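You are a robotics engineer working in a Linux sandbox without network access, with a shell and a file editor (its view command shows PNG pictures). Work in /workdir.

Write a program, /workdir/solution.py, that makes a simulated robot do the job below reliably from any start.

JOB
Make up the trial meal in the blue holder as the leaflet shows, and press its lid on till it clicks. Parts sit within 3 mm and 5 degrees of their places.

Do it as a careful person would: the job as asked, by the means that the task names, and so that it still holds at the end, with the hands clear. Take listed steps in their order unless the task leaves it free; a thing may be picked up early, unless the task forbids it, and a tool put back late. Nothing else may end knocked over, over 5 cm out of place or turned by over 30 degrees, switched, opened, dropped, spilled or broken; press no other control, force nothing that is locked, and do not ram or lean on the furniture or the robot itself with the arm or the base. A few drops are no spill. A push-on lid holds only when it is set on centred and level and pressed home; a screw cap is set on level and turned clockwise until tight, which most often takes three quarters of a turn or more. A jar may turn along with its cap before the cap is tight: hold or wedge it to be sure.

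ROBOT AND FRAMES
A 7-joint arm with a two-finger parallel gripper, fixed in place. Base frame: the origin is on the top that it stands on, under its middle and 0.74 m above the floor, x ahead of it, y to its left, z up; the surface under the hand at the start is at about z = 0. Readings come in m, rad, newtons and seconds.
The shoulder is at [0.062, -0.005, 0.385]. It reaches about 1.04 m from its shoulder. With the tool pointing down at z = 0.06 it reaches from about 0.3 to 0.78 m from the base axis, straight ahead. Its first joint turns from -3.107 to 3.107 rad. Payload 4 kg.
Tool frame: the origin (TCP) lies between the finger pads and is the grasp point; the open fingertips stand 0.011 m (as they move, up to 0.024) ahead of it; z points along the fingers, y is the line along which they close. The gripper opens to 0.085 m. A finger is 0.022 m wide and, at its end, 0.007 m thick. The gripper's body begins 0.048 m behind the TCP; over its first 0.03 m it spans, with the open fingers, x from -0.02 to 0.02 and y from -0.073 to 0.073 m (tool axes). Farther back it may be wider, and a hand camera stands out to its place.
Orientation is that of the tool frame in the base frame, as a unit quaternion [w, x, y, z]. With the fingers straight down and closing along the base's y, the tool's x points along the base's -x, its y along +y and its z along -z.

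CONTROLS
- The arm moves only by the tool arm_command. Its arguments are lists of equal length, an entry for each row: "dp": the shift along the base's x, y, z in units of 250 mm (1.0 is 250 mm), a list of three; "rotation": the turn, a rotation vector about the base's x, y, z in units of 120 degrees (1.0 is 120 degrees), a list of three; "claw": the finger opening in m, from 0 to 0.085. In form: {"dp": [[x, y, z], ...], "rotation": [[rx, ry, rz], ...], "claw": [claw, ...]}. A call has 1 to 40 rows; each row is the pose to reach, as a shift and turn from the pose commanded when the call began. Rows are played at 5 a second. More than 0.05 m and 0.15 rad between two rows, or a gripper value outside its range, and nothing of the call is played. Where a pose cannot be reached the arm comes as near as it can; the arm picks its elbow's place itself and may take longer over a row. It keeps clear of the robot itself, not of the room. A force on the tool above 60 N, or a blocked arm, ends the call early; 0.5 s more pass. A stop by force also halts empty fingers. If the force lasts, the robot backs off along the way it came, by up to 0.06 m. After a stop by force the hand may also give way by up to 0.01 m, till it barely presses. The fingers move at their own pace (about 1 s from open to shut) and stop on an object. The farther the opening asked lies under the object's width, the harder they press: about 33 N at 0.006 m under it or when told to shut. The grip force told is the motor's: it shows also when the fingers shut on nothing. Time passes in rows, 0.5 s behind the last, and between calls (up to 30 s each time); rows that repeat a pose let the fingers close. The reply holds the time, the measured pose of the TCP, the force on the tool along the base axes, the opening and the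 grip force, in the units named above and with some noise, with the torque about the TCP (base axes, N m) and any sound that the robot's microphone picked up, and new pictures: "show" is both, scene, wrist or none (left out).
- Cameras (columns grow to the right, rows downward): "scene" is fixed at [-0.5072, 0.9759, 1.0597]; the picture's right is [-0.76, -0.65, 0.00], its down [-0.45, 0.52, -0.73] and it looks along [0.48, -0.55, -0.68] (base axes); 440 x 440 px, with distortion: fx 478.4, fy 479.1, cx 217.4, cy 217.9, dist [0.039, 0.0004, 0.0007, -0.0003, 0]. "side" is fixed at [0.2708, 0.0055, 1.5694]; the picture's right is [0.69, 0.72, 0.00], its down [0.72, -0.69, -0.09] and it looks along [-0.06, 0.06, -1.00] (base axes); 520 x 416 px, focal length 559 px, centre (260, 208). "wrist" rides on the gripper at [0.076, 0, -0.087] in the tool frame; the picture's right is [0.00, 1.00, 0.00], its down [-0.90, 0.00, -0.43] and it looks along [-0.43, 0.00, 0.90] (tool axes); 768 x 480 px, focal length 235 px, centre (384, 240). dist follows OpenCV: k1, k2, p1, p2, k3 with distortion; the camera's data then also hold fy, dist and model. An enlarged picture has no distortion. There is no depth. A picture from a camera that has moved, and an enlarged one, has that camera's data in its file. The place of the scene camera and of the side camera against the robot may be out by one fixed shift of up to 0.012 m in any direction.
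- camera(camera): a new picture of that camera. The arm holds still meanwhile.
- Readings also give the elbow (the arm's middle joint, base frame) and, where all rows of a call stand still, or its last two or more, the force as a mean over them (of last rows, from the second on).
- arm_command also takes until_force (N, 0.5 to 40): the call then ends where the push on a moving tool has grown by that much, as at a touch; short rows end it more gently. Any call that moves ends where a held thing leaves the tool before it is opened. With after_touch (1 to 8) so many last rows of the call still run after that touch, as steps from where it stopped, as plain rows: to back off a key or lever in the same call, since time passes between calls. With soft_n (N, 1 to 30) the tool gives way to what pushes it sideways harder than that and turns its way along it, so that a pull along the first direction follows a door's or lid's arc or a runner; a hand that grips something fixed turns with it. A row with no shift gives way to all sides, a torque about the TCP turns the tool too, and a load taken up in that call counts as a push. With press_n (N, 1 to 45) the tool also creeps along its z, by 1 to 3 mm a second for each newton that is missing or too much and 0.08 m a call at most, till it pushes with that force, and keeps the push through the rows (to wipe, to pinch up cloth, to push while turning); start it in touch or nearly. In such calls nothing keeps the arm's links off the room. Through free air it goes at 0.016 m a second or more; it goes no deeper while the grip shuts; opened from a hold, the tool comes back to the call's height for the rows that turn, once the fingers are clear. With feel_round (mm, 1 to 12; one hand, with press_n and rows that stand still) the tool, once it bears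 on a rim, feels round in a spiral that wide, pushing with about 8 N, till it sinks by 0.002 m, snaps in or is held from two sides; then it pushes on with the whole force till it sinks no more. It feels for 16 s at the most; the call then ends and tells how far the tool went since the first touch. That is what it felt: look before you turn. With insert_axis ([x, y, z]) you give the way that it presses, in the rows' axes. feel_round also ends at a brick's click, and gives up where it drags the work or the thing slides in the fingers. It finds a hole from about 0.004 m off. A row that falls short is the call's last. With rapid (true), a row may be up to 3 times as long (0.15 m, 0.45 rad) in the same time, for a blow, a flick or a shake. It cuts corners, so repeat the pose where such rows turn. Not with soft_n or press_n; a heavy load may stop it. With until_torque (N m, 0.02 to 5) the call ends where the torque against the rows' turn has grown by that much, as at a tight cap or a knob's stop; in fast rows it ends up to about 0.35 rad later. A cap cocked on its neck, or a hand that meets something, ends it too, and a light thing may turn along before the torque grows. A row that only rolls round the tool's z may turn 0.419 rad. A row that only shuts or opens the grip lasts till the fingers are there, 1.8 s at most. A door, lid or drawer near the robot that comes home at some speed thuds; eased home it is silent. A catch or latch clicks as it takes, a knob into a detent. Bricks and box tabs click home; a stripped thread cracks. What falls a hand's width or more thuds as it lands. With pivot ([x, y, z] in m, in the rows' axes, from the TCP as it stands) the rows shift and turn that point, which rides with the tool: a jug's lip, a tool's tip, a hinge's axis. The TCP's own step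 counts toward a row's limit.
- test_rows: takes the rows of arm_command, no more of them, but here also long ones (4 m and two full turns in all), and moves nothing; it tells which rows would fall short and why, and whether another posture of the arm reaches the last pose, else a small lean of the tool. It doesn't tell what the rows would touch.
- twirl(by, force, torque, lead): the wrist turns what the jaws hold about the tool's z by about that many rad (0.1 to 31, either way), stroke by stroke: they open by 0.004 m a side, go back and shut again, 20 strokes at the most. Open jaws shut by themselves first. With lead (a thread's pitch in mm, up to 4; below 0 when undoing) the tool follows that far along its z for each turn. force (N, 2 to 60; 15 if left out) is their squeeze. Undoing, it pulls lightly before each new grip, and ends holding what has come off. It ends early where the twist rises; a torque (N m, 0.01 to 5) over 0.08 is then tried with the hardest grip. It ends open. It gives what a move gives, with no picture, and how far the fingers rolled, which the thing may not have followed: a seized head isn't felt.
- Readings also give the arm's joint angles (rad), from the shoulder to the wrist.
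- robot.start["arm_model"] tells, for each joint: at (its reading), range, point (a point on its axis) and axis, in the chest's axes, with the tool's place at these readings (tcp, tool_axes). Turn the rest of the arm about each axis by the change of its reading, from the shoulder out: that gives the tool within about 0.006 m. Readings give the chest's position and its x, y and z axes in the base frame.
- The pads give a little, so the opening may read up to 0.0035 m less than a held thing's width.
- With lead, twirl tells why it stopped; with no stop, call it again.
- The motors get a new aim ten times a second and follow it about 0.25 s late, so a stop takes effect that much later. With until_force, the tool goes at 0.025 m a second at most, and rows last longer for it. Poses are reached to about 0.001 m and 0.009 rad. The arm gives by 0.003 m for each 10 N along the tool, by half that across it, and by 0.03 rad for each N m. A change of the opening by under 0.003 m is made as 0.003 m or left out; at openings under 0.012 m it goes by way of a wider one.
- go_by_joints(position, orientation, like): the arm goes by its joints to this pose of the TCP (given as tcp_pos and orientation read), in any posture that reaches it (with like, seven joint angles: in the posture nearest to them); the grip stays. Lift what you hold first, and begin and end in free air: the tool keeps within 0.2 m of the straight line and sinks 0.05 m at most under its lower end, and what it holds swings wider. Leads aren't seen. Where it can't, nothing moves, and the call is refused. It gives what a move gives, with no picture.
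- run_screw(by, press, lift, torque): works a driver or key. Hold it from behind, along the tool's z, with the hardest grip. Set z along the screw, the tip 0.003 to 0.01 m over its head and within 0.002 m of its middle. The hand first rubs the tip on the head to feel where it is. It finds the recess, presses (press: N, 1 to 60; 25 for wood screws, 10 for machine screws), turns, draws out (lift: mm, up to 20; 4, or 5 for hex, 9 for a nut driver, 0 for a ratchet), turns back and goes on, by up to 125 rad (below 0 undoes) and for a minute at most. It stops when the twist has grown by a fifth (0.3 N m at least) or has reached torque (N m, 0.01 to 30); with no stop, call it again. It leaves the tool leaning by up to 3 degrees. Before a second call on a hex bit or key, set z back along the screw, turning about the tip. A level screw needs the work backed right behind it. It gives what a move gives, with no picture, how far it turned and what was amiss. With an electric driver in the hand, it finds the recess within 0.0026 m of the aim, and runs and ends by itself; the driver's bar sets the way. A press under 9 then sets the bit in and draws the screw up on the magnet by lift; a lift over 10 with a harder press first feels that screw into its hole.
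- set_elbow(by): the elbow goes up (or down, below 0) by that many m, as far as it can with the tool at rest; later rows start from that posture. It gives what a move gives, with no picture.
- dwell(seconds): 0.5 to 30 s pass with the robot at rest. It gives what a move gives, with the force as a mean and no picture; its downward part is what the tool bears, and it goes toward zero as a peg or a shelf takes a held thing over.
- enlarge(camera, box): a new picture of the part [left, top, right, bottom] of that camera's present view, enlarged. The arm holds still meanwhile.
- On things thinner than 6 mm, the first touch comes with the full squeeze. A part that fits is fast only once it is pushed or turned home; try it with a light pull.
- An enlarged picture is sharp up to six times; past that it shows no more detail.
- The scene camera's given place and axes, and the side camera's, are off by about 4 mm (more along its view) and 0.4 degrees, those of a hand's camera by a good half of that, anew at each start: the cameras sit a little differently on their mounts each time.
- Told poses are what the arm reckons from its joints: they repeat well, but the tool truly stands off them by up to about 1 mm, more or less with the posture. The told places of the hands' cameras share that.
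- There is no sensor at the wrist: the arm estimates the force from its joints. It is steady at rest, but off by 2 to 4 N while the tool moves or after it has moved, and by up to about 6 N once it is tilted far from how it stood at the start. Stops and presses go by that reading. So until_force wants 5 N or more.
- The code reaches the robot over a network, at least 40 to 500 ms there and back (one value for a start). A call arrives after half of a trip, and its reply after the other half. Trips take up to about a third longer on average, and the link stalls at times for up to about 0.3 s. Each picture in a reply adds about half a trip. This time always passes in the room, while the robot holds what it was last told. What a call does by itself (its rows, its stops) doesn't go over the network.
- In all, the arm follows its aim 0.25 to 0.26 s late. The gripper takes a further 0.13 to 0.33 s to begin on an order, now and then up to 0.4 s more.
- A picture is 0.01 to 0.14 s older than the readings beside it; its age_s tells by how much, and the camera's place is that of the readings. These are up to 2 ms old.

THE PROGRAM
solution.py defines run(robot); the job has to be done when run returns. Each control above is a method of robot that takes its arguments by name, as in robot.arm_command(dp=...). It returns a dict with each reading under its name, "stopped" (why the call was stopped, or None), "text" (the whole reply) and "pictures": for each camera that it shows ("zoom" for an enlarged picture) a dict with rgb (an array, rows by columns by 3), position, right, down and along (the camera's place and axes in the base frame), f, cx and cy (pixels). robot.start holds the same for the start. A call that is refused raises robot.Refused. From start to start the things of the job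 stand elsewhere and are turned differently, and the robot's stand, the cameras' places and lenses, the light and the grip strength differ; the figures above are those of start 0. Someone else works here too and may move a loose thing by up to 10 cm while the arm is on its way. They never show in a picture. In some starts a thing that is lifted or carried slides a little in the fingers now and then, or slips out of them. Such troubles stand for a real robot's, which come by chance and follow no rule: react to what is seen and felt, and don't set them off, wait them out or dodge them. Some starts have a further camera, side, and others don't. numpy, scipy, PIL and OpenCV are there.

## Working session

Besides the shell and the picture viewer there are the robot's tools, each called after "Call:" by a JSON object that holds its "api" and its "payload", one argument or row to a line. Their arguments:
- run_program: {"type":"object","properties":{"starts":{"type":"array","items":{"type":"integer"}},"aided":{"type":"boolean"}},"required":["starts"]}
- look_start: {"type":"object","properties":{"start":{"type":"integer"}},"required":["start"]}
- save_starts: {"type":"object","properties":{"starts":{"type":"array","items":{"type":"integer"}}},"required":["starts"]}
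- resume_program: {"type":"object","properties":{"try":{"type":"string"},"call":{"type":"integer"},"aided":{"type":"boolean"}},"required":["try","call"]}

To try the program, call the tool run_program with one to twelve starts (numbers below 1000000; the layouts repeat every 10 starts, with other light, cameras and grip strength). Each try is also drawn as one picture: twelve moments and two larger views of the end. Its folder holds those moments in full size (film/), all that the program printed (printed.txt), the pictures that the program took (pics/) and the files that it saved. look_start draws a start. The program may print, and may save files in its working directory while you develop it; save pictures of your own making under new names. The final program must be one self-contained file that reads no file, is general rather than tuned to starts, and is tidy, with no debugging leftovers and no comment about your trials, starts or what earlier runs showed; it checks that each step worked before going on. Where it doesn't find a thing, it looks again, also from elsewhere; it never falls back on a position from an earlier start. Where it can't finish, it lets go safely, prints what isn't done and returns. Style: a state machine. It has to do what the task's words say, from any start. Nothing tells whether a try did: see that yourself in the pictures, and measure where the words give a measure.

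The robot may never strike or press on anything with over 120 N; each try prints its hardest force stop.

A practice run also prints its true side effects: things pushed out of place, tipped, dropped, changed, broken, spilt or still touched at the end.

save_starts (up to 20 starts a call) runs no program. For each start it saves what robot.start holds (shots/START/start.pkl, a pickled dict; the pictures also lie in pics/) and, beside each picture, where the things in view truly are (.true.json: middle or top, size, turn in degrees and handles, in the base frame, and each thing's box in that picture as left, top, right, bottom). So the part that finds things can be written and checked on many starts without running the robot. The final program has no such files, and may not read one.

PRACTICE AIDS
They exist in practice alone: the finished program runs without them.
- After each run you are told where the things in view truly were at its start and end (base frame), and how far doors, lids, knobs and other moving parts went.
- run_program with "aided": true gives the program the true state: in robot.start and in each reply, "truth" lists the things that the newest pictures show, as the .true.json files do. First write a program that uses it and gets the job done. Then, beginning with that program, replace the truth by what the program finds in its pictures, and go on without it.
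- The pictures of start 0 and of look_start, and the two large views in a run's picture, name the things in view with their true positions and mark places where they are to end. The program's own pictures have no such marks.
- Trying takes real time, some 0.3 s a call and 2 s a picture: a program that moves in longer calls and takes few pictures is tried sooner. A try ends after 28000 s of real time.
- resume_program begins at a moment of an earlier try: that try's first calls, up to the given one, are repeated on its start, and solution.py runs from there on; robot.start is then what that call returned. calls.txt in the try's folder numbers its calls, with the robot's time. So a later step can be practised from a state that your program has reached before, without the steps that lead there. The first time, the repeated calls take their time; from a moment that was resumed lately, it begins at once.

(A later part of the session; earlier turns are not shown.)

```bash
cd /workdir; ls runs/045_start148; cat dev/hooks.py; grep -n " piece \|grip" runs/045_start148/log.txt | head -80
```

```text
calls.txt
film
film.png
log.txt
p0003_begin.pkl
p0003_begin.png
p0005_begin.pkl
p0005_begin.png
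p0007_begin.pkl
p0007_begin.png
p0009_begin.pkl
p0009_begin.png
p0012_begin.pkl
p0012_begin.png
p0015_begin.pkl
p0015_begin.png
p0018_begin.pkl
p0018_begin.png
p0020_begin.pkl
p0020_begin.png
p0022_begin.pkl
p0022_begin.png
p0025_begin.pkl
p0025_begin.png
p0027_begin.pkl
p0027_begin.png
p0029_begin.pkl
p0029_begin.png
p0032_begin.pkl
p0032_begin.png
p0034_begin.pkl
p0034_begin.png
p0036_begin.pkl
p0036_begin.png
p0039_fetch_tray.pkl
p0039_fetch_tray.png
p0043_fetch_tray.pkl
p0043_fetch_tray.png
p0053_inspect.pkl
p0053_inspect.png
p0055_fetch_food.pkl
p0055_fetch_food.png
p0058_fetch_food.pkl
p0058_fetch_food.png
p0066_place_food.pkl
p0066_place_food.png
p0071_inspect.pkl
p0071_inspect.png
p0073_fetch_food.pkl
p0073_fetch_food.png
p0075_fetch_food.pkl
p0075_fetch_food.png
p0077_fetch_food.pkl
p0077_fetch_food.png
p0090_place_food.pkl
p0090_place_food.png
p0095_inspect.pkl
p0095_inspect.png
p0108_inspect.pkl
p0108_inspect.png
p0110_fetch_food.pkl
p0110_fetch_food.png
p0112_fetch_food.pkl
p0112_fetch_food.png
p0122_place_food.pkl
p0122_place_food.png
p0127_inspect.pkl
p0127_inspect.png
p0130_fetch_food.pkl
p0130_fetch_food.png
p0132_fetch_food.pkl
p0132_fetch_food.png
p0138_place_food.pkl
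p0138_place_food.png
p0143_inspect.pkl
p0143_inspect.png
p0161_inspect.pkl
p0161_inspect.png
p0177_inspect.pkl
p0177_inspect.png
p0180_fetch_food.pkl
p0180_fetch_food.png
p0182_fetch_food.pkl
p0182_fetch_food.png
p0188_place_food.pkl
p0188_place_food.png
p0193_inspect.pkl
p0193_inspect.png
p0196_fetch_food.pkl
p0196_fetch_food.png
p0198_fetch_food.pkl
p0198_fetch_food.png
p0200_fetch_food.pkl
p0200_fetch_food.png
p0202_fetch_food.pkl
p0202_fetch_food.png
p0211_survey.pkl
p0211_survey.png
p0213_survey.pkl
p0213_survey.png
p0216_survey.pkl
p0216_survey.png
p0219_survey.pkl
p0219_survey.png
p0222_survey.pkl
p0222_survey.png
p0225_survey.pkl
p0225_survey.png
p0228_survey.pkl
p0228_survey.png
p0230_survey.pkl
p0230_survey.png
p0232_survey.pkl
p0232_survey.png
p0235_survey.pkl
p0235_survey.png
p0237_survey.pkl
p0237_survey.png
p0239_inspect.pkl
p0239_inspect.png
p0241_fetch_food.pkl
p0241_fetch_food.png
p0243_fetch_food.pkl
p0243_fetch_food.png
p0251_place_food.pkl
p0251_place_food.png
p0256_inspect.pkl
p0256_inspect.png
p0259_fetch_food.pkl
p0259_fetch_food.png
p0261_fetch_food.pkl
p0261_fetch_food.png
p0269_place_food.pkl
p0269_place_food.png
p0274_inspect.pkl
p0274_inspect.png
p0285_inspect.pkl
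p0285_inspect.png
p0287_fetch_food.pkl
p0287_fetch_food.png
p0289_fetch_food.pkl
p0289_fetch_food.png
p0297_place_food.pkl
p0297_place_food.png
p0302_inspect.pkl
p0302_inspect.png
p0304_fetch_food.pkl
p0304_fetch_food.png
p0306_fetch_food.pkl
p0306_fetch_food.png
p0315_survey.pkl
p0315_survey.png
p0317_survey.pkl
p0317_survey.png
p0319_survey.pkl
p0319_survey.png
p0322_survey.pkl
p0322_survey.png
p0325_survey.pkl
p0325_survey.png
p0328_survey.pkl
p0328_survey.png
p0331_survey.pkl
p0331_survey.png
p0333_survey.pkl
p0333_survey.png
p0335_survey.pkl
p0335_survey.png
p0338_survey.pkl
p0338_survey.png
p0340_survey.pkl
p0340_survey.png
p0342_inspect.pkl
p0342_inspect.png
p0344_fetch_food.pkl
p0344_fetch_food.png
p0346_fetch_food.pkl
p0346_fetch_food.png
p0365_inspect.pkl
p0365_inspect.png
p0367_fetch_food.pkl
p0367_fetch_food.png
p0369_fetch_food.pkl
p0369_fetch_food.png
p0377_place_food.pkl
p0377_place_food.png
p0387_inspect.pkl
p0387_inspect.png
p0390_fetch_food.pkl
p0390_fetch_food.png
p0392_fetch_food.pkl
p0392_fetch_food.png
p0403_place_food.pkl
p0403_place_food.png
p0408_inspect.pkl
p0408_inspect.png
p0410_fetch_food.pkl
p0410_fetch_food.png
p0412_fetch_food.pkl
p0412_fetch_food.png
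p0423_inspect.pkl
p0423_inspect.png
p0437_inspect.pkl
p0437_inspect.png
p0439_fetch_food.pkl
p0439_fetch_food.png
p0441_fetch_food.pkl
p0441_fetch_food.png
p0449_place_food.pkl
p0449_place_food.png
p0455_inspect.pkl
p0455_inspect.png
p0458_fetch_food.pkl
p0458_fetch_food.png
p0460_fetch_food.pkl
p0460_fetch_food.png
p0472_place_food.pkl
p0472_place_food.png
p0477_inspect.pkl
p0477_inspect.png
p0479_fetch_food.pkl
p0479_fetch_food.png
p0481_fetch_food.pkl
p0481_fetch_food.png
p0497_place_food.pkl
p0497_place_food.png
p0502_inspect.pkl
p0502_inspect.png
p0505_fetch_food.pkl
p0505_fetch_food.png
p0507_fetch_food.pkl
p0507_fetch_food.png
p0514_survey.pkl
p0514_survey.png
p0516_survey.pkl
p0516_survey.png
p0519_survey.pkl
p0519_survey.png
p0522_survey.pkl
p0522_survey.png
p0525_survey.pkl
p0525_survey.png
p0528_survey.pkl
p0528_survey.png
p0531_survey.pkl
p0531_survey.png
p0533_survey.pkl
p0533_survey.png
p0536_survey.pkl
p0536_survey.png
p0538_survey.pkl
p0538_survey.png
p0541_survey.pkl
p0541_survey.png
p0543_inspect.pkl
p0543_inspect.png
p0546_fetch_food.pkl
p0546_fetch_food.png
p0548_fetch_food.pkl
p0548_fetch_food.png
p0556_place_food.pkl
p0556_place_food.png
p0561_inspect.pkl
p0561_inspect.png
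p0574_inspect.pkl
p0574_inspect.png
p0576_fetch_food.pkl
p0576_fetch_food.png
p0578_fetch_food.pkl
p0578_fetch_food.png
p0584_survey.pkl
p0584_survey.png
p0586_survey.pkl
p0586_survey.png
p0589_survey.pkl
p0589_survey.png
p0592_survey.pkl
p0592_survey.png
p0595_survey.pkl
p0595_survey.png
p0598_survey.pkl
p0598_survey.png
p0601_survey.pkl
p0601_survey.png
p0603_survey.pkl
p0603_survey.png
p0605_survey.pkl
p0605_survey.png
p0608_survey.pkl
p0608_survey.png
p0610_survey.pkl
p0610_survey.png
p0612_inspect.pkl
p0612_inspect.png
p0614_fetch_food.pkl
p0614_fetch_food.png
p0616_fetch_food.pkl
p0616_fetch_food.png
p0624_survey.pkl
p0624_survey.png
p0626_survey.pkl
p0626_survey.png
p0629_survey.pkl
p0629_survey.png
p0632_survey.pkl
p0632_survey.png
p0635_survey.pkl
p0635_survey.png
p0638_survey.pkl
p0638_survey.png
p0641_survey.pkl
p0641_survey.png
p0643_survey.pkl
p0643_survey.png
p0645_survey.pkl
p0645_survey.png
p0648_survey.pkl
p0648_survey.png
p0650_survey.pkl
p0650_survey.png
p0652_inspect.pkl
p0652_inspect.png
p0654_fetch_food.pkl
p0654_fetch_food.png
p0656_fetch_food.pkl
p0656_fetch_food.png
p0667_survey.pkl
p0667_survey.png
p0669_survey.pkl
p0669_survey.png
p0672_survey.pkl
p0672_survey.png
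p0675_survey.pkl
p0675_survey.png
p0678_survey.pkl
p0678_survey.png
p0681_survey.pkl
p0681_survey.png
p0684_survey.pkl
p0684_survey.png
p0686_survey.pkl
p0686_survey.png
p0688_survey.pkl
p0688_survey.png
p0691_survey.pkl
p0691_survey.png
p0693_survey.pkl
p0693_survey.png
p0695_inspect.pkl
p0695_inspect.png
p0697_fetch_food.pkl
p0697_fetch_food.png
p0699_fetch_food.pkl
p0699_fetch_food.png
p0705_survey.pkl
p0705_survey.png
p0707_survey.pkl
p0707_survey.png
p0710_survey.pkl
p0710_survey.png
p0713_survey.pkl
p0713_survey.png
p0716_survey.pkl
p0716_survey.png
p0719_survey.pkl
p0719_survey.png
p0722_survey.pkl
p0722_survey.png
p0724_survey.pkl
p0724_survey.png
p0727_survey.pkl
p0727_survey.png
p0729_survey.pkl
p0729_survey.png
p0732_survey.pkl
p0732_survey.png
p0734_inspect.pkl
p0734_inspect.png
p0736_fetch_food.pkl
p0736_fetch_food.png
p0738_fetch_food.pkl
p0738_fetch_food.png
p0744_survey.pkl
p0744_survey.png
p0746_survey.pkl
p0746_survey.png
p0749_survey.pkl
p0749_survey.png
p0752_survey.pkl
p0752_survey.png
p0755_survey.pkl
p0755_survey.png
p0758_survey.pkl
p0758_survey.png
p0761_survey.pkl
p0761_survey.png
p0763_survey.pkl
p0763_survey.png
p0765_survey.pkl
p0765_survey.png
p0768_survey.pkl
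p0768_survey.png
p0770_survey.pkl
p0770_survey.png
p0772_inspect.pkl
p0772_inspect.png
p0774_fetch_food.pkl
p0774_fetch_food.png
p0776_fetch_food.pkl
p0776_fetch_food.png
p0782_survey.pkl
p0782_survey.png
p0784_survey.pkl
p0784_survey.png
p0786_survey.pkl
p0786_survey.png
p0789_survey.pkl
p0789_survey.png
p0792_survey.pkl
p0792_survey.png
p0795_survey.pkl
p0795_survey.png
p0798_survey.pkl
p0798_survey.png
p0800_survey.pkl
p0800_survey.png
p0802_survey.pkl
p0802_survey.png
p0805_survey.pkl
p0805_survey.png
p0807_survey.pkl
p0807_survey.png
p0809_inspect.pkl
p0809_inspect.png
p0811_fetch_food.pkl
p0811_fetch_food.png
p0813_fetch_food.pkl
p0813_fetch_food.png
p0821_survey.pkl
p0821_survey.png
p0823_survey.pkl
p0823_survey.png
p0825_survey.pkl
p0825_survey.png
p0828_survey.pkl
p0828_survey.png
p0831_survey.pkl
p0831_survey.png
p0834_survey.pkl
p0834_survey.png
p0837_survey.pkl
p0837_survey.png
p0839_survey.pkl
p0839_survey.png
p0842_survey.pkl
p0842_survey.png
p0844_survey.pkl
p0844_survey.png
p0847_survey.pkl
p0847_survey.png
p0849_inspect.pkl
p0849_inspect.png
p0851_fetch_food.pkl
p0851_fetch_food.png
p0853_fetch_food.pkl
p0853_fetch_food.png
p0859_survey.pkl
p0859_survey.png
p0861_survey.pkl
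p0861_survey.png
p0864_survey.pkl
p0864_survey.png
p0867_survey.pkl
p0867_survey.png
p0870_survey.pkl
p0870_survey.png
p0873_survey.pkl
p0873_survey.png
p0876_survey.pkl
p0876_survey.png
p0878_survey.pkl
p0878_survey.png
p0880_survey.pkl
p0880_survey.png
p0883_survey.pkl
p0883_survey.png
p0885_survey.pkl
p0885_survey.png
p0887_inspect.pkl
p0887_inspect.png
p0889_fetch_food.pkl
p0889_fetch_food.png
p0891_fetch_food.pkl
p0891_fetch_food.png
p0902_survey.pkl
p0902_survey.png
p0904_survey.pkl
p0904_survey.png
p0907_survey.pkl
p0907_survey.png
p0910_survey.pkl
p0910_survey.png
p0913_survey.pkl
p0913_survey.png
p0916_survey.pkl
p0916_survey.png
p0919_survey.pkl
p0919_survey.png
p0921_survey.pkl
p0921_survey.png
p0923_survey.pkl
p0923_survey.png
p0926_survey.pkl
p0926_survey.png
p0928_survey.pkl
p0928_survey.png
p0930_inspect.pkl
p0930_inspect.png
p0932_fetch_food.pkl
p0932_fetch_food.png
p0934_fetch_food.pkl
p0934_fetch_food.png
p0940_survey.pkl
p0940_survey.png
p0942_survey.pkl
p0942_survey.png
p0944_survey.pkl
p0944_survey.png
p0947_survey.pkl
p0947_survey.png
p0950_survey.pkl
p0950_survey.png
p0953_survey.pkl
p0953_survey.png
p0956_survey.pkl
p0956_survey.png
p0958_survey.pkl
p0958_survey.png
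p0960_survey.pkl
p0960_survey.png
p0963_survey.pkl
p0963_survey.png
p0965_survey.pkl
p0965_survey.png
p0967_inspect.pkl
p0967_inspect.png
p0969_fetch_food.pkl
p0969_fetch_food.png
p0971_fetch_food.pkl
p0971_fetch_food.png
p0981_survey.pkl
p0981_survey.png
p0983_survey.pkl
p0983_survey.png
p0985_survey.pkl
p0985_survey.png
p0988_survey.pkl
p0988_survey.png
p0991_survey.pkl
p0991_survey.png
p0994_survey.pkl
p0994_survey.png
p0997_survey.pkl
p0997_survey.png
p0999_survey.pkl
p0999_survey.png
p1002_survey.pkl
p1002_survey.png
p1004_survey.pkl
p1004_survey.png
p1007_survey.pkl
p1007_survey.png
p1009_inspect.pkl
p1009_inspect.png
p1011_fetch_food.pkl
p1011_fetch_food.png
p1013_fetch_food.pkl
p1013_fetch_food.png
p1019_survey.pkl
p1019_survey.png
p1021_survey.pkl
p1021_survey.png
p1024_survey.pkl
p1024_survey.png
p1027_survey.pkl
p1027_survey.png
p1030_survey.pkl
p1030_survey.png
p1033_survey.pkl
p1033_survey.png
p1036_survey.pkl
p1036_survey.png
p1038_survey.pkl
p1038_survey.png
p1041_survey.pkl
p1041_survey.png
p1043_survey.pkl
p1043_survey.png
p1046_survey.pkl
p1046_survey.png
p1048_inspect.pkl
p1048_inspect.png
p1050_fetch_food.pkl
p1050_fetch_food.png
p1052_fetch_food.pkl
p1052_fetch_food.png
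p1058_survey.pkl
p1058_survey.png
p1060_survey.pkl
p1060_survey.png
p1063_survey.pkl
p1063_survey.png
p1066_survey.pkl
p1066_survey.png
p1069_survey.pkl
p1069_survey.png
p1072_survey.pkl
p1072_survey.png
p1075_survey.pkl
p1075_survey.png
p1077_survey.pkl
p1077_survey.png
p1079_survey.pkl
p1079_survey.png
p1082_survey.pkl
p1082_survey.png
p1084_survey.pkl
p1084_survey.png
p1086_inspect.pkl
p1086_inspect.png
p1088_fetch_food.pkl
p1088_fetch_food.png
p1090_fetch_food.pkl
p1090_fetch_food.png
p1101_survey.pkl
p1101_survey.png
p1103_survey.pkl
p1103_survey.png
p1105_survey.pkl
p1105_survey.png
p1108_survey.pkl
p1108_survey.png
p1111_survey.pkl
p1111_survey.png
p1114_survey.pkl
p1114_survey.png
p1117_survey.pkl
p1117_survey.png
p1119_survey.pkl
p1119_survey.png
p1121_survey.pkl
p1121_survey.png
p1124_survey.pkl
p1124_survey.png
p1126_survey.pkl
p1126_survey.png
p1128_inspect.pkl
p1128_inspect.png
p1130_fetch_food.pkl
p1130_fetch_food.png
p1132_fetch_food.pkl
p1132_fetch_food.png
p1138_survey.pkl
p1138_survey.png
p1140_survey.pkl
p1140_survey.png
p1142_survey.pkl
p1142_survey.png
p1145_survey.pkl
p1145_survey.png
p1148_survey.pkl
p1148_survey.png
p1151_survey.pkl
p1151_survey.png
p1154_survey.pkl
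p1154_survey.png
p1156_survey.pkl
p1156_survey.png
p1159_survey.pkl
p1159_survey.png
p1161_survey.pkl
p1161_survey.png
p1164_survey.pkl
p1164_survey.png
p1166_inspect.pkl
p1166_inspect.png
p1168_fetch_food.pkl
p1168_fetch_food.png
p1170_fetch_food.pkl
p1170_fetch_food.png
p1176_survey.pkl
p1176_survey.png
p1178_survey.pkl
p1178_survey.png
p1181_survey.pkl
p1181_survey.png
p1184_survey.pkl
p1184_survey.png
p1187_survey.pkl
p1187_survey.png
p1190_survey.pkl
p1190_survey.png
p1193_survey.pkl
p1193_survey.png
p1195_survey.pkl
p1195_survey.png
p1197_survey.pkl
p1197_survey.png
p1200_survey.pkl
p1200_survey.png
p1202_survey.pkl
p1202_survey.png
p1204_inspect.pkl
p1204_inspect.png
p1206_fetch_food.pkl
p1206_fetch_food.png
p1208_fetch_food.pkl
p1208_fetch_food.png
p1219_survey.pkl
p1219_survey.png
p1221_survey.pkl
p1221_survey.png
p1223_survey.pkl
p1223_survey.png
p1226_survey.pkl
p1226_survey.png
p1229_survey.pkl
p1229_survey.png
p1232_survey.pkl
p1232_survey.png
p1235_survey.pkl
p1235_survey.png
p1237_survey.pkl
p1237_survey.png
p1239_survey.pkl
p1239_survey.png
p1242_survey.pkl
p1242_survey.png
p1244_survey.pkl
p1244_survey.png
p1246_inspect.pkl
p1246_inspect.png
p1248_fetch_food.pkl
p1248_fetch_food.png
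p1250_fetch_food.pkl
p1250_fetch_food.png
p1258_survey.pkl
p1258_survey.png
p1260_survey.pkl
p1260_survey.png
p1262_survey.pkl
p1262_survey.png
p1265_survey.pkl
p1265_survey.png
p1268_survey.pkl
p1268_survey.png
p1271_survey.pkl
p1271_survey.png
p1274_survey.pkl
p1274_survey.png
p1276_survey.pkl
p1276_survey.png
p1278_survey.pkl
p1278_survey.png
p1281_survey.pkl
p1281_survey.png
p1283_survey.pkl
p1283_survey.png
p1285_inspect.pkl
p1285_inspect.png
p1287_fetch_food.pkl
p1287_fetch_food.png
p1289_fetch_food.pkl
p1289_fetch_food.png
p1291_fetch_food.pkl
p1291_fetch_food.png
p1293_fetch_food.pkl
p1293_fetch_food.png
p1299_survey.pkl
p1299_survey.png
p1301_survey.pkl
p1301_survey.png
p1303_survey.pkl
p1303_survey.png
p1306_survey.pkl
p1306_survey.png
p1309_survey.pkl
p1309_survey.png
p1312_survey.pkl
p1312_survey.png
p1315_survey.pkl
p1315_survey.png
p1317_survey.pkl
p1317_survey.png
p1319_survey.pkl
p1319_survey.png
p1322_survey.pkl
p1322_survey.png
p1324_survey.pkl
p1324_survey.png
p1326_inspect.pkl
p1326_inspect.png
p1328_fetch_food.pkl
p1328_fetch_food.png
p1330_fetch_food.pkl
p1330_fetch_food.png
p1338_survey.pkl
p1338_survey.png
p1340_survey.pkl
p1340_survey.png
p1342_survey.pkl
p1342_survey.png
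p1345_survey.pkl
p1345_survey.png
p1348_survey.pkl
p1348_survey.png
p1351_survey.pkl
p1351_survey.png
p1354_survey.pkl
p1354_survey.png
p1356_survey.pkl
p1356_survey.png
p1358_survey.pkl
p1358_survey.png
p1361_survey.pkl
p1361_survey.png
p1363_survey.pkl
p1363_survey.png
p1365_inspect.pkl
p1365_inspect.png
p1367_fetch_food.pkl
p1367_fetch_food.png
p1369_fetch_food.pkl
p1369_fetch_food.png
p1377_survey.pkl
p1377_survey.png
p1379_survey.pkl
p1379_survey.png
p1381_survey.pkl
p1381_survey.png
p1384_survey.pkl
p1384_survey.png
p1387_survey.pkl
p1387_survey.png
p1390_survey.pkl
p1390_survey.png
p1393_survey.pkl
p1393_survey.png
p1395_survey.pkl
p1395_survey.png
p1397_survey.pkl
p1397_survey.png
p1400_survey.pkl
p1400_survey.png
p1402_survey.pkl
p1402_survey.png
p1404_inspect.pkl
p1404_inspect.png
p1406_fetch_food.pkl
p1406_fetch_food.png
p1408_fetch_food.pkl
p1408_fetch_food.png
p1419_survey.pkl
p1419_survey.png
p1421_survey.pkl
p1421_survey.png
p1423_survey.pkl
p1423_survey.png
p1426_survey.pkl
p1426_survey.png
p1429_survey.pkl
p1429_survey.png
p1432_survey.pkl
p1432_survey.png
p1435_survey.pkl
p1435_survey.png
p1437_survey.pkl
p1437_survey.png
p1439_survey.pkl
p1439_survey.png
p1442_survey.pkl
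p1442_survey.png
p1444_survey.pkl
p1444_survey.png
p1446_inspect.pkl
p1446_inspect.png
p1448_fetch_food.pkl
p1448_fetch_food.png
p1450_fetch_food.pkl
p1450_fetch_food.png
p1452_fetch_food.pkl
p1452_fetch_food.png
p1454_fetch_food.pkl
p1454_fetch_food.png
p1465_survey.pkl
p1465_survey.png
p1467_survey.pkl
p1467_survey.png
p1469_survey.pkl
p1469_survey.png
p1472_survey.pkl
p1472_survey.png
p1475_survey.pkl
p1475_survey.png
p1478_survey.pkl
p1478_survey.png
p1481_survey.pkl
p1481_survey.png
p1483_survey.pkl
p1483_survey.png
p1486_survey.pkl
p1486_survey.png
p1488_survey.pkl
p1488_survey.png
p1491_survey.pkl
p1491_survey.png
p1493_inspect.pkl
p1493_inspect.png
p1495_fetch_food.pkl
p1495_fetch_food.png
p1497_fetch_food.pkl
p1497_fetch_food.png
p1505_survey.pkl
p1505_survey.png
p1507_survey.pkl
p1507_survey.png
p1510_survey.pkl
p1510_survey.png
p1513_survey.pkl
p1513_survey.png
p1516_survey.pkl
p1516_survey.png
p1519_survey.pkl
p1519_survey.png
p1522_survey.pkl
p1522_survey.png
p1524_survey.pkl
p1524_survey.png
p1526_survey.pkl
p1526_survey.png
p1529_survey.pkl
p1529_survey.png
p1531_survey.pkl
p1531_survey.png
p1533_inspect.pkl
p1533_inspect.png
p1535_fetch_food.pkl
p1535_fetch_food.png
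p1537_fetch_food.pkl
p1537_fetch_food.png
p1543_survey.pkl
p1543_survey.png
p1545_survey.pkl
p1545_survey.png
p1547_survey.pkl
p1547_survey.png
p1550_survey.pkl
p1550_survey.png
p1553_survey.pkl
p1553_survey.png
p1556_survey.pkl
p1556_survey.png
p1559_survey.pkl
p1559_survey.png
p1561_survey.pkl
p1561_survey.png
p1564_survey.pkl
p1564_survey.png
p1566_survey.pkl
p1566_survey.png
p1569_survey.pkl
p1569_survey.png
p1571_inspect.pkl
p1571_inspect.png
p1573_fetch_food.pkl
p1573_fetch_food.png
p1575_fetch_food.pkl
p1575_fetch_food.png
pics
printed.txt
solution.py


# ======================= development hooks (not part of the final program) =======================
import pickle as _pk, sys as _sys, traceback as _tb, json as _json, os as _os, time as _time
np.set_printoptions(precision=4, suppress=True, linewidth=250)
_LOG = open('log.txt', 'w', buffering=1)
_S = dict(n=0, state='', t=0.0, job=None, truth=None)
def log(*a): print(f"{_S['t']:6.1f}", *a, file=_LOG)
class _Spy:
    def __init__(s, r): s.r = r; s.start = r.start; s.Refused = r.Refused; s.calls = 0
    def __getattr__(s, name):
        f = getattr(s.r, name)
        def call(**kw):
            s.calls += 1
            try: o = f(**kw)
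            except s.Refused as e:
                log('REFUSED', name, e); raise
            _S['t'] = o.get('time_s', _S['t'])
            if 'truth' in o: _S['truth'] = o['truth']
            if name in ('arm_command', 'go_by_joints'):
                extra = {k: v for k, v in kw.items() if k not in ('dp', 'rotation', 'claw', 'like', 'position', 'orientation')}
                log(f'  #{s.calls}', name[:3], len(kw.get('dp', [])), extra or '', o['tcp_pos'], 'w', o['gripper_width'], o['grip_force'], 'F', o['wrist_force'], 'q', np.round(o['joint angles'], 2).tolist(), (o['stopped'] or '')[:70], o.get('heard', ''), 'REACH' if 'out of reach' in o['text'] else '')
            for cam, p in o.get('pictures', {}).items():
                j = _S['job']; c = j.scene; n = f"p{s.calls:04d}_{_S['state']}"
                cv2.imwrite(n + '.png', p['rgb'][..., ::-1], [cv2.IMWRITE_PNG_COMPRESSION, 1])
                _pk.dump(dict(pic={k: v for k, v in p.items() if k != 'rgb'}, truth=o.get('truth'), shift=j.camera.shift, error=j.camera.error.copy(), white=j.camera.white, pose=j.arm.pose, width=j.arm.reading['gripper_width'],
                              food=j.piece.food.name if j.piece else None, foot=j.piece.foot.copy() if j.piece else None, slot=j.slot, spot=j.spot, load=None if j.load is None else (j.load.foot.copy(), j.load.yaw, j.load.lean),
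                              holder=c.holder, tray=c.tray, lid=c.lid, leaflet=c.leaflet, t=_S['t']), open(n + '.pkl', 'wb'))
                log(f'  #{s.calls} PIC', n)
            return o
        return call
def _near(name, p):
    T = [t for t in (_S['truth'] or []) if name in t['name']]
    if not T or p is None: return ''
    t = min(T, key=lambda t: apart(t['centre'], p))
    return f"err {np.round((np.array(p[:2]) - t['centre'][:2]) * 1000, 1)} z {t['foot_top_z'][0]} tilt {t['tilt']} yaw {t['yaw']}"
def _uv(p, slot, c): return np.round(((p - slot) @ turn(c.tray[3]))[:2] * 1000, 1).tolist()
def _wrap(name):
    f = getattr(Job, name)
    def state(self):
        c = self.scene
        _S['state'], _S['job'] = name, self; log('STATE', name, (self.piece.food.name, self.piece.foot) if self.piece else ''); c0 = _time.process_time()
        try: return f(self)
        except Trouble as e:
            log('TROUBLE', name, e); raise
        finally:
            if name in ('begin', 'survey', 'search'):
                log(' holder', c.holder, 'err', self.camera.error, 'leaflet', c.leaflet, 'tray', c.tray, 'lid', c.lid, 'mats', [(m.centre, np.round(m.half, 3)) for m in c.mats])
                for p in c.loose: log('   ', p.food.name, p.foot, round(float(p.score), 3), _near(p.food.name, p.foot))
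            if name == 'inspect' and self.seated:
                log(' tray', np.round(local(c.tray[:3], c.holder)[:2] * 1000, 1), round(np.degrees(wrap(c.tray[3] - c.holder[3])), 1), _near('tray', c.tray))
                log(' inside', len(c.inside), ' '.join(f"{fd.name[0]}{k}{_uv(p.foot, s, c)}{'' if p.score > 0.6 else '?%.2f' % p.score}" for fd in RECIPE for k, (s, p) in enumerate(c.filling(fd)) if p))
            if name == 'fetch_food' and self.piece and self.load is not None:
                log(' piece', self.piece.foot, np.round(self.piece.tilt, 2), _near(self.piece.food.name, self.piece.foot), 'grip', self.arm.opening, self.arm.reading['grip_force'], 'lean', round(np.degrees(self.arm.pose[4])), 'foot', self.load and self.load.foot)
            if _time.process_time() - c0 > 3: log(' cpu', round(_time.process_time() - c0, 1))
    state.__name__ = name
    setattr(Job, name, state)
for _n in 'begin survey search fetch_tray seat_tray inspect examine fetch_food place_food put_aside nudge fetch_lid press_lid check_lid recover finish'.split():
    if hasattr(Job, _n): _wrap(_n)
def _tap(cls, name, show):
    f = getattr(cls, name)
    def g(*a, **k):
        r = f(*a, **k); log('  ', name, show(r, *a)); return r
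    setattr(cls, name, g)
_tap(Job, 'slide', lambda r, *a: np.round(r * 1000, 1))
_tap(Job, 'lower_flat', lambda r, *a: round(r * 1000, 1))
_tap(Job, 'carry_food', lambda r, j, spot: f"off {_uv(spot, j.slot, j.scene) if j.slot is not None else spot} drop {1000 * ((r[:3] + hand_axes(r) @ j.load.foot)[2] - spot[2]):.1f} hd {np.degrees(wrap(r[3] - j.scene.holder[3])):.0f} lean {np.degrees(r[4]):.0f}")
_ff = fit_flat
def fit_flat(views, flat, place, *a):
    r = _ff(views, flat, place, *a)
    if _S['state'] != 'inspect': log('   fit', flat.name, np.round((r[0] - place)[:2] * 1000, 1), round(float(r[1]), 2), _near(flat.name, r[0]))
    return r
_id = identify
def identify(views, piece, *a):
    r = _id(views, piece, *a)
    T = [t for t in (_S['truth'] or []) if any(f.name in t['name'] for f in RECIPE)]
    t = T and min(T, key=lambda t: np.linalg.norm(t['centre'] - r.middle))
    if _S['state'] == 'examine' or np.any(r.tilt) or (t and (r.food.name not in t['name'] or apart(t['centre'], r.middle) > 0.002)):
        log('   identify', len(views), r.food.name, 'z', round(r.middle[2] * 1000), 'tilt', round(np.degrees(np.hypot(*r.tilt))), 'score', round(float(r.score), 2), *(('| truth', t['name'], 'tilt', t['tilt'], 'err', np.round((r.middle - t['centre']) * 1000), 'uv', _uv(np.array(t['centre']), _S['job'].scene.holder[:3], _S['job'].scene) if _S['job'].seated else '') if t else ()))
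    return r
_run = run
def run(robot):
    try: _run(_Spy(robot))
    except Exception:
        log(_tb.format_exc()); print(_tb.format_exc()[-900:])


def resumed(robot, meta):
    """A job in the state of an earlier try (for experiments)."""
    Camera.__init__ = lambda self, start: None
    j = Job(robot); c = j.scene; _S['job'] = j
    j.camera.shift, j.camera.error, j.camera.white = (np.array(meta[k]) for k in ('shift', 'error', 'white'))
    j.camera.white = j.camera.white.astype(np.float32)
    c.holder, c.tray, c.lid, c.leaflet = (None if meta[k] is None else np.array(meta[k]) for k in ('holder', 'tray', 'lid', 'leaflet'))
    j.seated = True; j.arm.claw = meta['width']
    return j
90: 149.0  piece [0.5059 0.6626 0.    ] [0. 0.] err [-0.1 -0.4] z 0.058 tilt 0 yaw -155.0 grip 0.0288 22.8 lean 16 foot [0.0042 0.     0.0395]
123: 202.1  piece [0.5031 0.4659 0.    ] [0. 0.] err [0.1 0.9] z 0.058 tilt 0 yaw -142.0 grip 0.0304 26.9 lean 0 foot [-0.0001  0.      0.0337]
166: 277.3  piece [0.0767 0.2885 0.    ] [0. 0.] err [-0.3  0.5] z 0.058 tilt 1 yaw -36.0 grip 0.0292 24.5 lean 0 foot [0.0003 0.     0.0393]
195: 321.4  piece [0.4105 0.4867 0.01  ] [0. 0.] err [-0.5  0.7] z 0.058 tilt 0 yaw -13.0 grip 0.0304 27.1 lean 0 foot [-0.0004  0.      0.0359]
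262: 440.8  piece [0.1932 0.5286 0.    ] [0. 0.] err [0.2 0.6] z 0.058 tilt 0 yaw -118.0 grip 0.0292 22.3 lean 4 foot [0.006  0.     0.0392]
293: 497.4  piece [0.2506 0.5097 0.01  ] [0. 0.] err [ 0.6 -0.3] z 0.059 tilt 0 yaw 50.0 grip 0.0292 25.3 lean 4 foot [0.0061 0.     0.0386]
355: 594.1  piece [0.2809 0.2984 0.    ] [0. 0.] err [0.9 0.4] z 0.058 tilt 0 yaw 33.0 grip 0.0284 19.2 lean 8 foot [0.0075 0.     0.0396]
384: 639.2  piece [ 0.2492 -0.2697  0.01  ] [0. 0.] err [0.2 0.3] z 0.058 tilt 0 yaw -14.0 grip 0.0268 11.8 lean 12 foot [0.0021 0.     0.033 ]
425: 702.1  piece [ 0.2487 -0.3351  0.    ] [0. 0.] err [-0.3 -0.1] z 0.057 tilt 0 yaw -173.0 grip 0.0268 7.3 lean 12 foot [0.003  0.     0.0349]
449: 739.6  piece [ 0.3428 -0.3489  0.    ] [0. 0.] err [-0.2 -0.9] z 0.059 tilt 0 yaw 150.0 grip 0.0268 8.2 lean 12 foot [0.0026 0.     0.0346]
510: 840.0  piece [0.3387 0.013  0.003 ] [-0.59  1.54] err [-0.3 -1. ] z 0.054 tilt 94 yaw -86.0 grip 0.0272 11.9 lean 20 foot [0.0036 0.     0.0332]
539: 892.3  piece [0.3505 0.206  0.    ] [0. 0.] err [ 0.5 -0. ] z 0.057 tilt 0 yaw -35.0 grip 0.0268 7.2 lean 12 foot [0.0022 0.     0.0358]
578: 955.5  piece [0.3695 0.2501 0.    ] [0. 0.] err [-0.5  0.1] z 0.058 tilt 0 yaw -19.0 grip 0.0264 9.3 lean 12 foot [0.0027 0.     0.0349]
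603: 989.9  piece [ 0.1145 -0.3451  0.    ] [0. 0.] err [-0.5 -0.1] z 0.002 tilt 0 yaw -53.0 grip 0.0436 4.2 lean 16 foot [0.0044 0.     0.0382]
645:1062.0  piece [0.2399 0.3298 0.    ] [0. 0.] err [-0.1 -0.2] z 0.058 tilt 0 yaw 97.0 grip 0.0436 3.8 lean 16 foot [0.0045 0.     0.0374]
675:1111.8  piece [ 0.4584 -0.3018  0.    ] [0. 0.] err [0.4 0.2] z 0.057 tilt 0 yaw -170.0 grip 0.0448 7.4 lean 12 foot [0.0039 0.     0.0384]
708:1163.3  piece [ 0.2884 -0.1715  0.01  ] [0. 0.] err [ 0.4 -0.5] z 0.058 tilt 0 yaw 86.0 grip 0.0304 8.4 lean 25 foot [0.0059 0.     0.0354]
793:1312.1  piece [ 0.5097 -0.164   0.    ] [0. 0.] err [-0.3 -0. ] z 0.058 tilt 1 yaw 55.0 grip 0.0312 7.8 lean 20 foot [0.0046 0.     0.0351]
```

```bash
cd /workdir; cat src/6_plan.py
```

```text
# -------------------------------------------------------------------------------------- plans

HEADINGS = np.radians(np.arange(0, 360, 15))
LEANS = np.radians([0, 4, 8, 12, 16, 20, 25, -6, -12, -18, -24])
FEW_LEANS = np.radians([0, 12, -12, 25, -24])
ALL_LEANS = np.r_[LEANS, np.radians([32, -32, 40, -40, 48, -48])]   # for want of anything better
SHIFTS = (0, 0.003, -0.003, 0.005, -0.005)      # how far off the pads' middle a piece may be taken
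PLAYS = ((0.016, 0), (0.007, 2), (0.002, 10))   # of the open fingers round a piece, with the risks
DROPS = np.r_[np.arange(0.0005, 0.016, 0.001), np.arange(0.017, 0.04, 0.003)]
MOST_LEAN = 0.72    # of the hand, to set upright what it has taken askew
LET_GO = 0.0035     # how much wider than a piece the fingers open to let it go
PUSH_COST = 11.0    # what speaks against putting a piece down beside its slot and pushing it there
# Ways to push, as opening, tool point, heading against the push, and lean: with the pad of one
# open finger, or with the edge of the shut fingers.
PUSHERS = ([(width, (0, side * width / 2, tip(width)), -side * np.pi / 2, lean)
            for lean in FEW_LEANS for width in (OPEN, 0.070) for side in (1, -1)]
           + [(0.0, (side * 0.011, 0, tip(0.0)), (side < 0) * np.pi, lean)
              for lean in FEW_LEANS for side in (1, -1) if side * lean <= 0])
# How far beside and above a ball's middle the shut fingertips are when they touch it.
BALL_TOUCHES = ((0.0188, 0.007), (0.0169, 0.010), (0.0154, 0.0115), (0.014, 0.0122))
DOUBTFUL = 0.027    # a piece that scored less may not be there


@dataclass
class Load:
    """What the hand holds."""
    body: np.ndarray    # its points in its own axes
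    foot: np.ndarray    # the origin of these, in tool axes
    yaw: float = 0.0    # against the hand's heading
    lean: float = 0.0   # of the hand, at which it is level

    @classmethod
    def taken(cls, body, place, pose):
        return cls(body, (place[:3] - pose[:3]) @ hand_axes(pose), place[3] - pose[3], pose[4])

    def slid(self, by):
        return replace(self, foot=self.foot + [by, 0, 0])

    def leaning(self, lean):
        """The same, to be put down with the hand at another lean."""
        body = (self.points() - self.foot) @ hand_axes([0, 0, 0, 0, lean]).T
        return Load(body, self.foot, 0.0, lean)

    def points(self):
        """Its points in tool axes."""
        return self.body @ turn(self.yaw).T @ hand_axes([0, 0, 0, 0, self.lean]) + self.foot

    def balls(self):
        points = self.points()
        if len(points) < 16:
            points = np.concatenate([a + np.outer([0, 0.25, 0.5, 0.75], b - a)
                                     for a, b in zip(points, np.roll(points, 1, 0))])
        return np.pad(points[::len(points) // 49 + 1], ((0, 0), (0, 1)))

    def pose_for(self, place):
        """The hand's pose at which it stands level at this place."""
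        return poses_with(self.foot, place[:3], [place[3] - self.yaw], [self.lean])[0]


def camera_pixels(poses, points):
    """Where the points show in the hand camera's whole picture at these poses."""
    ahead = ((points - poses[..., None, :3]) @ hand_axes(poses) - CAMERA_AT) @ CAMERA_AXES.T
    return CAMERA_SIZE / 2 + CAMERA_FOCAL * ahead[..., :2] / ahead[..., 2:].clip(1e-3)


def strain(poses):
    """What speaks against poses for the arm's sake."""
    return (0.6 * np.abs(polar(poses)[..., 3]) + 2 * ~reachable(poses, 0.1)
            + 2 * posture(poses)[..., 4] ** 2)


def awkward(lean, shift):
    """What speaks against taking a piece with the hand leaning, or off the middle of the pads."""
    return 4 * abs(lean) + 800 * abs(shift)


def righting(piece, grasps):
    """The leans at which a piece taken at these poses is most upright, and the tilts left then."""
    x, _, z = np.moveaxis(piece.axes[:, 2] @ hand_axes(grasps), -1, 0)
    leans = np.arctan2(-x, -z).clip(-MOST_LEAN, MOST_LEAN)
    return leans, np.arccos((-x * np.sin(leans) - z * np.cos(leans)).clip(-1, 1))


@dataclass
class Scene:
    """What is known of the table, and the poses that can be chosen on it."""
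    holder: np.ndarray = None
    leaflet: np.ndarray = None
    tray: np.ndarray = None
    lid: np.ndarray = None
    table: Plan = None
    mats: list = field(default_factory=list)
    loose: list = field(default_factory=list)       # pieces on the table
    inside: list = field(default_factory=list)      # pieces in the seated tray
    used: list = field(default_factory=list)        # the latest spots chosen on the table
    blocked: list = field(default_factory=list)     # poses that the fingers did not get down to

    def solids(self, but=None, give=0.0):
        solids = ROBOT + self.mats + [piece.solid(give) for piece in self.loose + self.inside
                                      if piece is not but and piece.score > DOUBTFUL]
        for place, solids_of in ((self.holder, holder_solids), (self.leaflet, leaflet_solids),
                                 (self.tray, tray_solids), (self.lid, lid_solids)):
            if place is not None and place is not but:
                solids = solids + solids_of(place)
        return solids

    def near(self, point, but=None, give=0.0):
        return [solid for solid in self.solids(but, give)
                if solid.distance(point + np.outer([0, 0.15], UP)).min() < 0.15]

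    def blinds(self):
        """What hides parts of the table from above."""
        foot = rings((0.07, 0.1), (0.07, 0.3), count=8) + SHOULDER * [1, 1, 0]
        return [STAND, foot, leaflet_face(self.leaflet, 0.006)]

    def in_holder(self, piece):
        return (np.abs(local(piece.foot, self.holder)[:2]) < HOLDER[:, :2].max(0) - 0.005).all()

    def filling(self, food):
        """Each slot of a food, with the piece in the tray that belongs there or None."""
        frame = np.r_[(self.tray[:3] + raised(self.holder, HOLDER_FLOOR)[:3]) / 2, self.tray[3]]
        slots = put(np.c_[food.slots, [TRAY_FLOOR] * len(food.slots)], frame)
        pieces = [piece for piece in self.inside if piece.food is food]
        costs = [apart(slots, piece.foot).clip(0, 0.005) + 1e-5 * np.arange(len(slots))
                 for piece in pieces]
        pairs = zip(*linear_sum_assignment(np.reshape(costs, (-1, len(slots)))))
        owners = {k: pieces[i] for i, k in pairs}
        return [(slot, owners.get(k)) for k, slot in enumerate(slots)]

    def out_of_place(self, piece):
        """How far a piece in the tray lies from the nearest slot for its food."""
        return apart(piece.food.slots, local(piece.foot, self.tray)).min()

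    def has_room(self, piece, feet, overlap):
        """Whether a piece would be clear of all else on these feet, but for so much overlap."""
        radius, half = piece.food.radius, piece.food.height / 2
        ends = {side * (half - overlap) * np.hypot(*piece.axes[:2, 2]) for side in (1, -1)}
        girth = rings(*[(radius - overlap, end) for end in ends], count=16) @ piece.axes.T
        points = np.reshape(feet, (-1, 1, 3)) + girth + UP * half
        return all(solid.distance(points).min() > 0 for solid in self.near(piece.foot, piece))

    def lies_flat(self, piece):
        """Whether a piece in the tray stands upright on its floor."""
        return not np.any(piece.tilt) and piece.foot[2] < self.tray[2] + TRAY_FLOOR + 0.002

    def free_spot(self, radius):
        """A bare place on the table, in easy reach and not used of late, for so large a thing."""
        plan = self.table
        room = cv2.distanceTransform(plain_table(plan).astype(np.uint8), cv2.DIST_L2, 5) * plan.cell
        spots = plan.points[::4, ::4][room[::4, ::4] > radius + 0.005] * [1, 1, 0]
        spots = spots[(np.abs(apart(spots, SHOULDER) - 0.46) < 0.13)
                      & (apart(spots, self.holder) > 0.13)]
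        if len(spots) == 0:
            raise Trouble("there is no free spot on the table")
        gaps = np.min([solid.distance(spots + UP * 0.008) for solid in self.solids()]
                      + [apart(spots, used) for used in self.used], axis=0)
        cost = apart(spots, self.holder) - 20 * gaps.clip(None, radius + 0.035)
        self.used = self.used[-2:] + [spots[cost.argmin()]]
        return self.used[-1]

    def viewpoints(self, points, eye, now, balls):
        """Poses that have the points in the camera's sight, those with it nearest to eye first."""
        shifts = np.r_[[0 * UP], rings((0.03, 0), (0.07, 0), (0.13, 0), count=8)]
        eyes = eye + shifts + np.multiply.outer([0, 0.04, 0.09, 0.16], UP)[:, None]
        poses = poses_with(CAMERA_AT, eyes, HEADINGS[::2], LEANS)
        poses = poses[reachable(poses, 0.08)]
        pixels = camera_pixels(poses, points)
        poses = poses[((pixels > 6) & (pixels < (CAMERA_SIZE[0] - 6, FINGER_ROW))).all((1, 2))]
        eyes = poses[:, :3] + hand_axes(poses) @ CAMERA_AT
        rolls = polar(poses)[:, 3]
        cost = (30 * np.linalg.norm((eyes - eye) * [1.5, 1.5, 0.5], axis=1) + np.abs(poses[:, 4])
                + 0.4 * np.abs(rolls) + 0.3 * np.abs(rolls - polar(now)[3])
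                + 2 * (0.25 - posture(poses)[:, 1]).clip(0))
        solids, screens = self.solids(), ROBOT + leaflet_solids(self.leaflet)[:1]
        for k in np.argsort(cost)[:400]:
            sight = np.linspace(points.mean(0), eyes[k], 12)[2:]
            if min(screen.distance(sight).min() for screen in screens) > 0.012 \
                    and clearance(poses[k], balls, solids) > 0.015:
                yield poses[k]

    def release(self, piece, load, spot, drops=DROPS):
        """The best pose at which to let a piece go over a spot, and what speaks against it."""
        feet = spot + np.outer(drops - load.body[:, 2].min(), UP)
        poses = poses_with(load.foot, feet, self.holder[3] + HEADINGS, [load.lean])
        lowest, poses = poses[:, 2].min(), poses[liftable(poses, 0.04)]
        if len(poses) == 0:
            return None, np.inf
        room = clearance(poses, hand_balls(2 * piece.food.radius + LET_GO), self.near(spot, piece))
        cost = (piece.food.bounce * (poses[:, 2] - lowest) + strain(poses)
                + 300 * (0.003 - room).clip(0) + np.where(room > 0, 0, np.inf))
        return poses[cost.argmin()], cost.min()

    def push(self, piece, slot):
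        """How to push a piece to its slot: poses to begin, end and leave at, opening; or None."""
        food, gap = piece.food, slot - piece.foot
        solids, best, least = self.near(piece.foot, piece), None, 600 * apart(slot, piece.foot) + 2
        for swerve in np.radians([0, 3, -3, 7, -7, 13, -13, 22, -22, 33, -33]):
            bearing = np.arctan2(gap[1], gap[0]) + swerve
            ahead, aside = turn(bearing).T[:2]
            way, miss = np.linspace(0, gap @ ahead, 6)[:, None] * ahead, 1000 * abs(gap @ aside)
            if miss > least or not self.has_room(piece, piece.foot + way[1:], 0.004):
                continue
            way[0] = -0.002 * ahead
            flank = piece.foot - food.radius * ahead + UP * food.height
            pads = np.array([flank + shift * aside - UP * bite
                             for shift in (0, 0.003, -0.003) for bite in food.bites])
            for width, point, heading, lean in PUSHERS:
                paths = poses_with(point, pads, [bearing + heading], [lean])
                paths = paths[:, None] + np.pad(way, ((0, 0), (0, 2)))
                if miss + abs(lean) > least or not liftable(paths, 0.045).all():
                    continue
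                room = clearance(paths, hand_balls(width), solids).min(1)
                cost = (miss + abs(lean) + 0.1 * strain(paths).max(1) + 0.05 * np.arange(len(pads))
                        + 100 * (0.002 - room).clip(0) + np.where(room > 0, 0, np.inf))
                if cost.min() < least:
                    first, last = paths[cost.argmin(), [0, -1]]
                    away = last - np.r_[0.0015 * ahead, 0, 0]
                    best, least = (first, last, away, width), cost.min()
        return best

    def touch_up(self, piece, slot, on_top=True):
        """The same for the tips of the shut fingers, which need no room beside the piece.

        They drag it by its top, under which a ball rolls and lags, or push a ball high up.
        """
        gap = (slot - piece.foot) * [1, 1, 0]
        bearing, start = np.arctan2(gap[1], gap[0]), 0 * gap
        if on_top:
            gap *= 1 + 0.5 * (piece.food is MEATBALL)
            poses = [poses_with((FINGERTIPS[0] * np.sign(lean), 0, tip(0.0) - 0.0013), piece.top,
                                HEADINGS, [lean]) for lean in LEANS]
        else:
            start = -0.0017 * turn(bearing)[:, 0]
            headings = bearing + np.radians([0, 15, -15, 30, -30])
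            poses = [poses_with((0, side * beside, tip(0.0) + above), piece.middle,
                                headings + side * np.pi / 2, LEANS)
                     for side in (1, -1) for beside, above in BALL_TOUCHES]
        paths = np.concatenate(poses)[:, None] + np.pad([start, gap], ((0, 0), (0, 2)))
        paths = paths[liftable(paths, 0.045).all(1)]
        if len(paths) == 0 or not self.has_room(piece, np.linspace(piece.foot, slot, 5)[1:], 0.005):
            return None
        room = clearance(paths, hand_balls(0.0), self.near(piece.foot, piece)).min(1)
        cost = (3 * np.abs(paths[:, 0, 4]) + np.abs(np.cos(paths[:, 0, 3] - bearing)) * start.any()
                + 0.2 * strain(paths).max(1) + 100 * paths[:, 0, 2] * start.any()
                + 300 * (0.002 - room).clip(0))
        first, last = paths[cost.argmin()]
        return (first, last, last, 0.0) if room[cost.argmin()] > -0.0015 else None

    def shove(self, piece, slot):
        """The best of the ways to shift a piece to its slot, or None."""
        if not self.lies_flat(piece):
            return self.touch_up(piece, slot)
        if piece.food is MEATBALL:
            return (self.push(piece, slot) or self.touch_up(piece, slot, on_top=False)
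                    or self.touch_up(piece, slot))
        if apart(piece.foot, slot) < 0.008:
            return self.touch_up(piece, slot) or self.push(piece, slot)
        return self.push(piece, slot) or self.touch_up(piece, slot)

    def staging(self, piece, now):
        """Where to shove a piece: off what it leans on, or to where the fingers get round it."""
        axis = piece.axes[:, 2] * np.sign(piece.axes[2, 2])
        downhill = piece.foot + axis * [0.022, 0.022, 0]
        if 0.7 < axis[2] < 0.99 and piece.attempts % 2 == 0 and self.shove(piece, downhill):
            return downhill
        scene = replace(self, inside=[other for other in self.inside if other is not piece])
        offsets = rings(*[(distance, 0) for distance in np.arange(0.005, 0.04, 0.005)], count=12)
        spots = [spot for spot in put(offsets, np.r_[piece.foot, self.tray[3]])
                 if self.has_room(piece, spot, 0.003) and self.shove(piece, spot)]
        return next((spot for spot in spots
                     if scene.grasp(replace(piece, foot=spot), now, FEW_LEANS)),
                    spots[len(spots) // 2] if spots else None)

    def landing(self, piece, slot):
        """Where to let a piece go: over its slot, or beside it if it can be pushed from there."""
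        food = piece.food
        scene = replace(self, inside=[other for other in self.inside if other is not piece])
        tips = UP * (food.height - food.bites[-1])
        loads = [(Load.taken(food.body, np.zeros(4), grasp), awkward(grasp[4], shift))
                 for shift in SHIFTS
                 for grasp in poses_with((shift, 0, tip(2 * food.radius)), tips, [0], FEW_LEANS)]

        def against(spot, drops):
            return min(scene.release(piece, load, spot, drops)[1] + own for load, own in loads)

        best, least = slot, against(slot, DROPS)
        for offset, quarter in itertools.product(np.arange(0.008, 0.027, 0.003), range(4)):
            spot = put((offset, 0, 0), np.r_[slot, self.tray[3] + quarter * np.pi / 2])
            if PUSH_COST < least and scene.has_room(Piece(food, spot), spot, 0.0025):
                cost = PUSH_COST + 100 * offset + against(spot, DROPS[:4])
                if cost < least and scene.push(Piece(food, spot), slot):
                    best, least = spot, cost
        return best

    def grasp(self, piece, now, leans, spot=None):
        """The best way to take a piece, to let it go over the spot: pose, its width, opening.

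        The more often a piece has been in the way, the closer the fingers may pass other things.
        """
        food, best, least = piece.food, None, np.inf
        boldness = min(piece.attempts, 4) * (piece in self.inside)
        needed, give = -0.002 * (boldness > 0), 0.0015 * max(boldness - 1, 0)
        solids, axis = self.near(piece.foot, piece, give), piece.axes[:, 2]
        headings = self.holder[3] + HEADINGS
        along = np.abs(np.sin(headings) * axis[0] - np.cos(headings) * axis[1])
        # The pads come to its round side, or to the faces of one that lies on that.
        sides = ((2 * food.radius, headings[along < 0.22], food.height / 2, abs(axis[2])),
                 (food.height, headings[along > 0.96], food.radius - 0.002, 1.0))
        for side, shift, lean, bite in itertools.product(sides, SHIFTS, leans, food.bites):
            width, headings, top, steep = side
            spared = food.bites[0] - bite
            own = awkward(lean, shift) + 400 * spared
            tips = piece.middle + UP * (steep * (top - bite) + (1 - steep) * (2 * spared - 0.003))
            if own > least or len(headings) == 0:
                continue
            grasps = poses_with((shift, 0, tip(width)), tips, headings, [lean])
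            grasps = grasps[liftable(grasps, 0.06)]
            if len(grasps) == 0:
                continue
            if spot is not None:
                load = Load.taken(food.body, np.r_[piece.foot, 0], grasps[0])
                own += min(self.release(piece, load, spot)[1], 200)
            own += (strain(grasps) + 0.3 * np.abs(polar(grasps)[:, 3] - polar(now)[3])
                    + 10 * righting(piece, grasps)[1]
                    + sum(40 * (np.abs(np.sin(grasps[:, 3] - pose[3])) < 0.2)
                          for pose in self.blocked if apart(pose, piece.foot) < 0.025))
            above = clearance(raised(grasps, 0.055), hand_balls(width + 0.016), solids)
            for play, risk in PLAYS[:2 + (boldness > 0)]:
                room = clearance(grasps, np.r_[hand_balls(width), hand_balls(width + play)], solids)
                room = np.minimum(room, above)
                cost = (own + risk + 200 * (0.005 - room).clip(0)
                        + np.where(room > needed, 9000 * (-room).clip(0), np.inf))
                if cost.min() < least:
                    best, least = (grasps[cost.argmin()], width, width + play), cost.min()
        return best

    def grasp_flat(self, flat, place, goals):
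        """The best pose at which to take the tray or the lid, for one of the goals, or None."""
        solids, balls = self.solids(place), hand_balls(flat.width + 0.02)
        best, least = None, np.inf
        for (*point, heading), lean, goal in itertools.product(flat.grips, LEANS, goals):
            grasp = poses_with((0, 0, tip(flat.width)), put(point, place),
                               [place[3] + heading], [lean])[0]
            poses = np.array([grasp, Load.taken(flat.body, place, grasp).pose_for(goal)])
            cost = 2 * strain(poses).sum() + 4 * abs(lean)
            if cost < least and liftable(poses, 0.06).all() \
                    and clearance(np.r_[poses, raised(poses, 0.055)], balls, solids).min() > 0:
                best, least = grasp, cost
        return best
```

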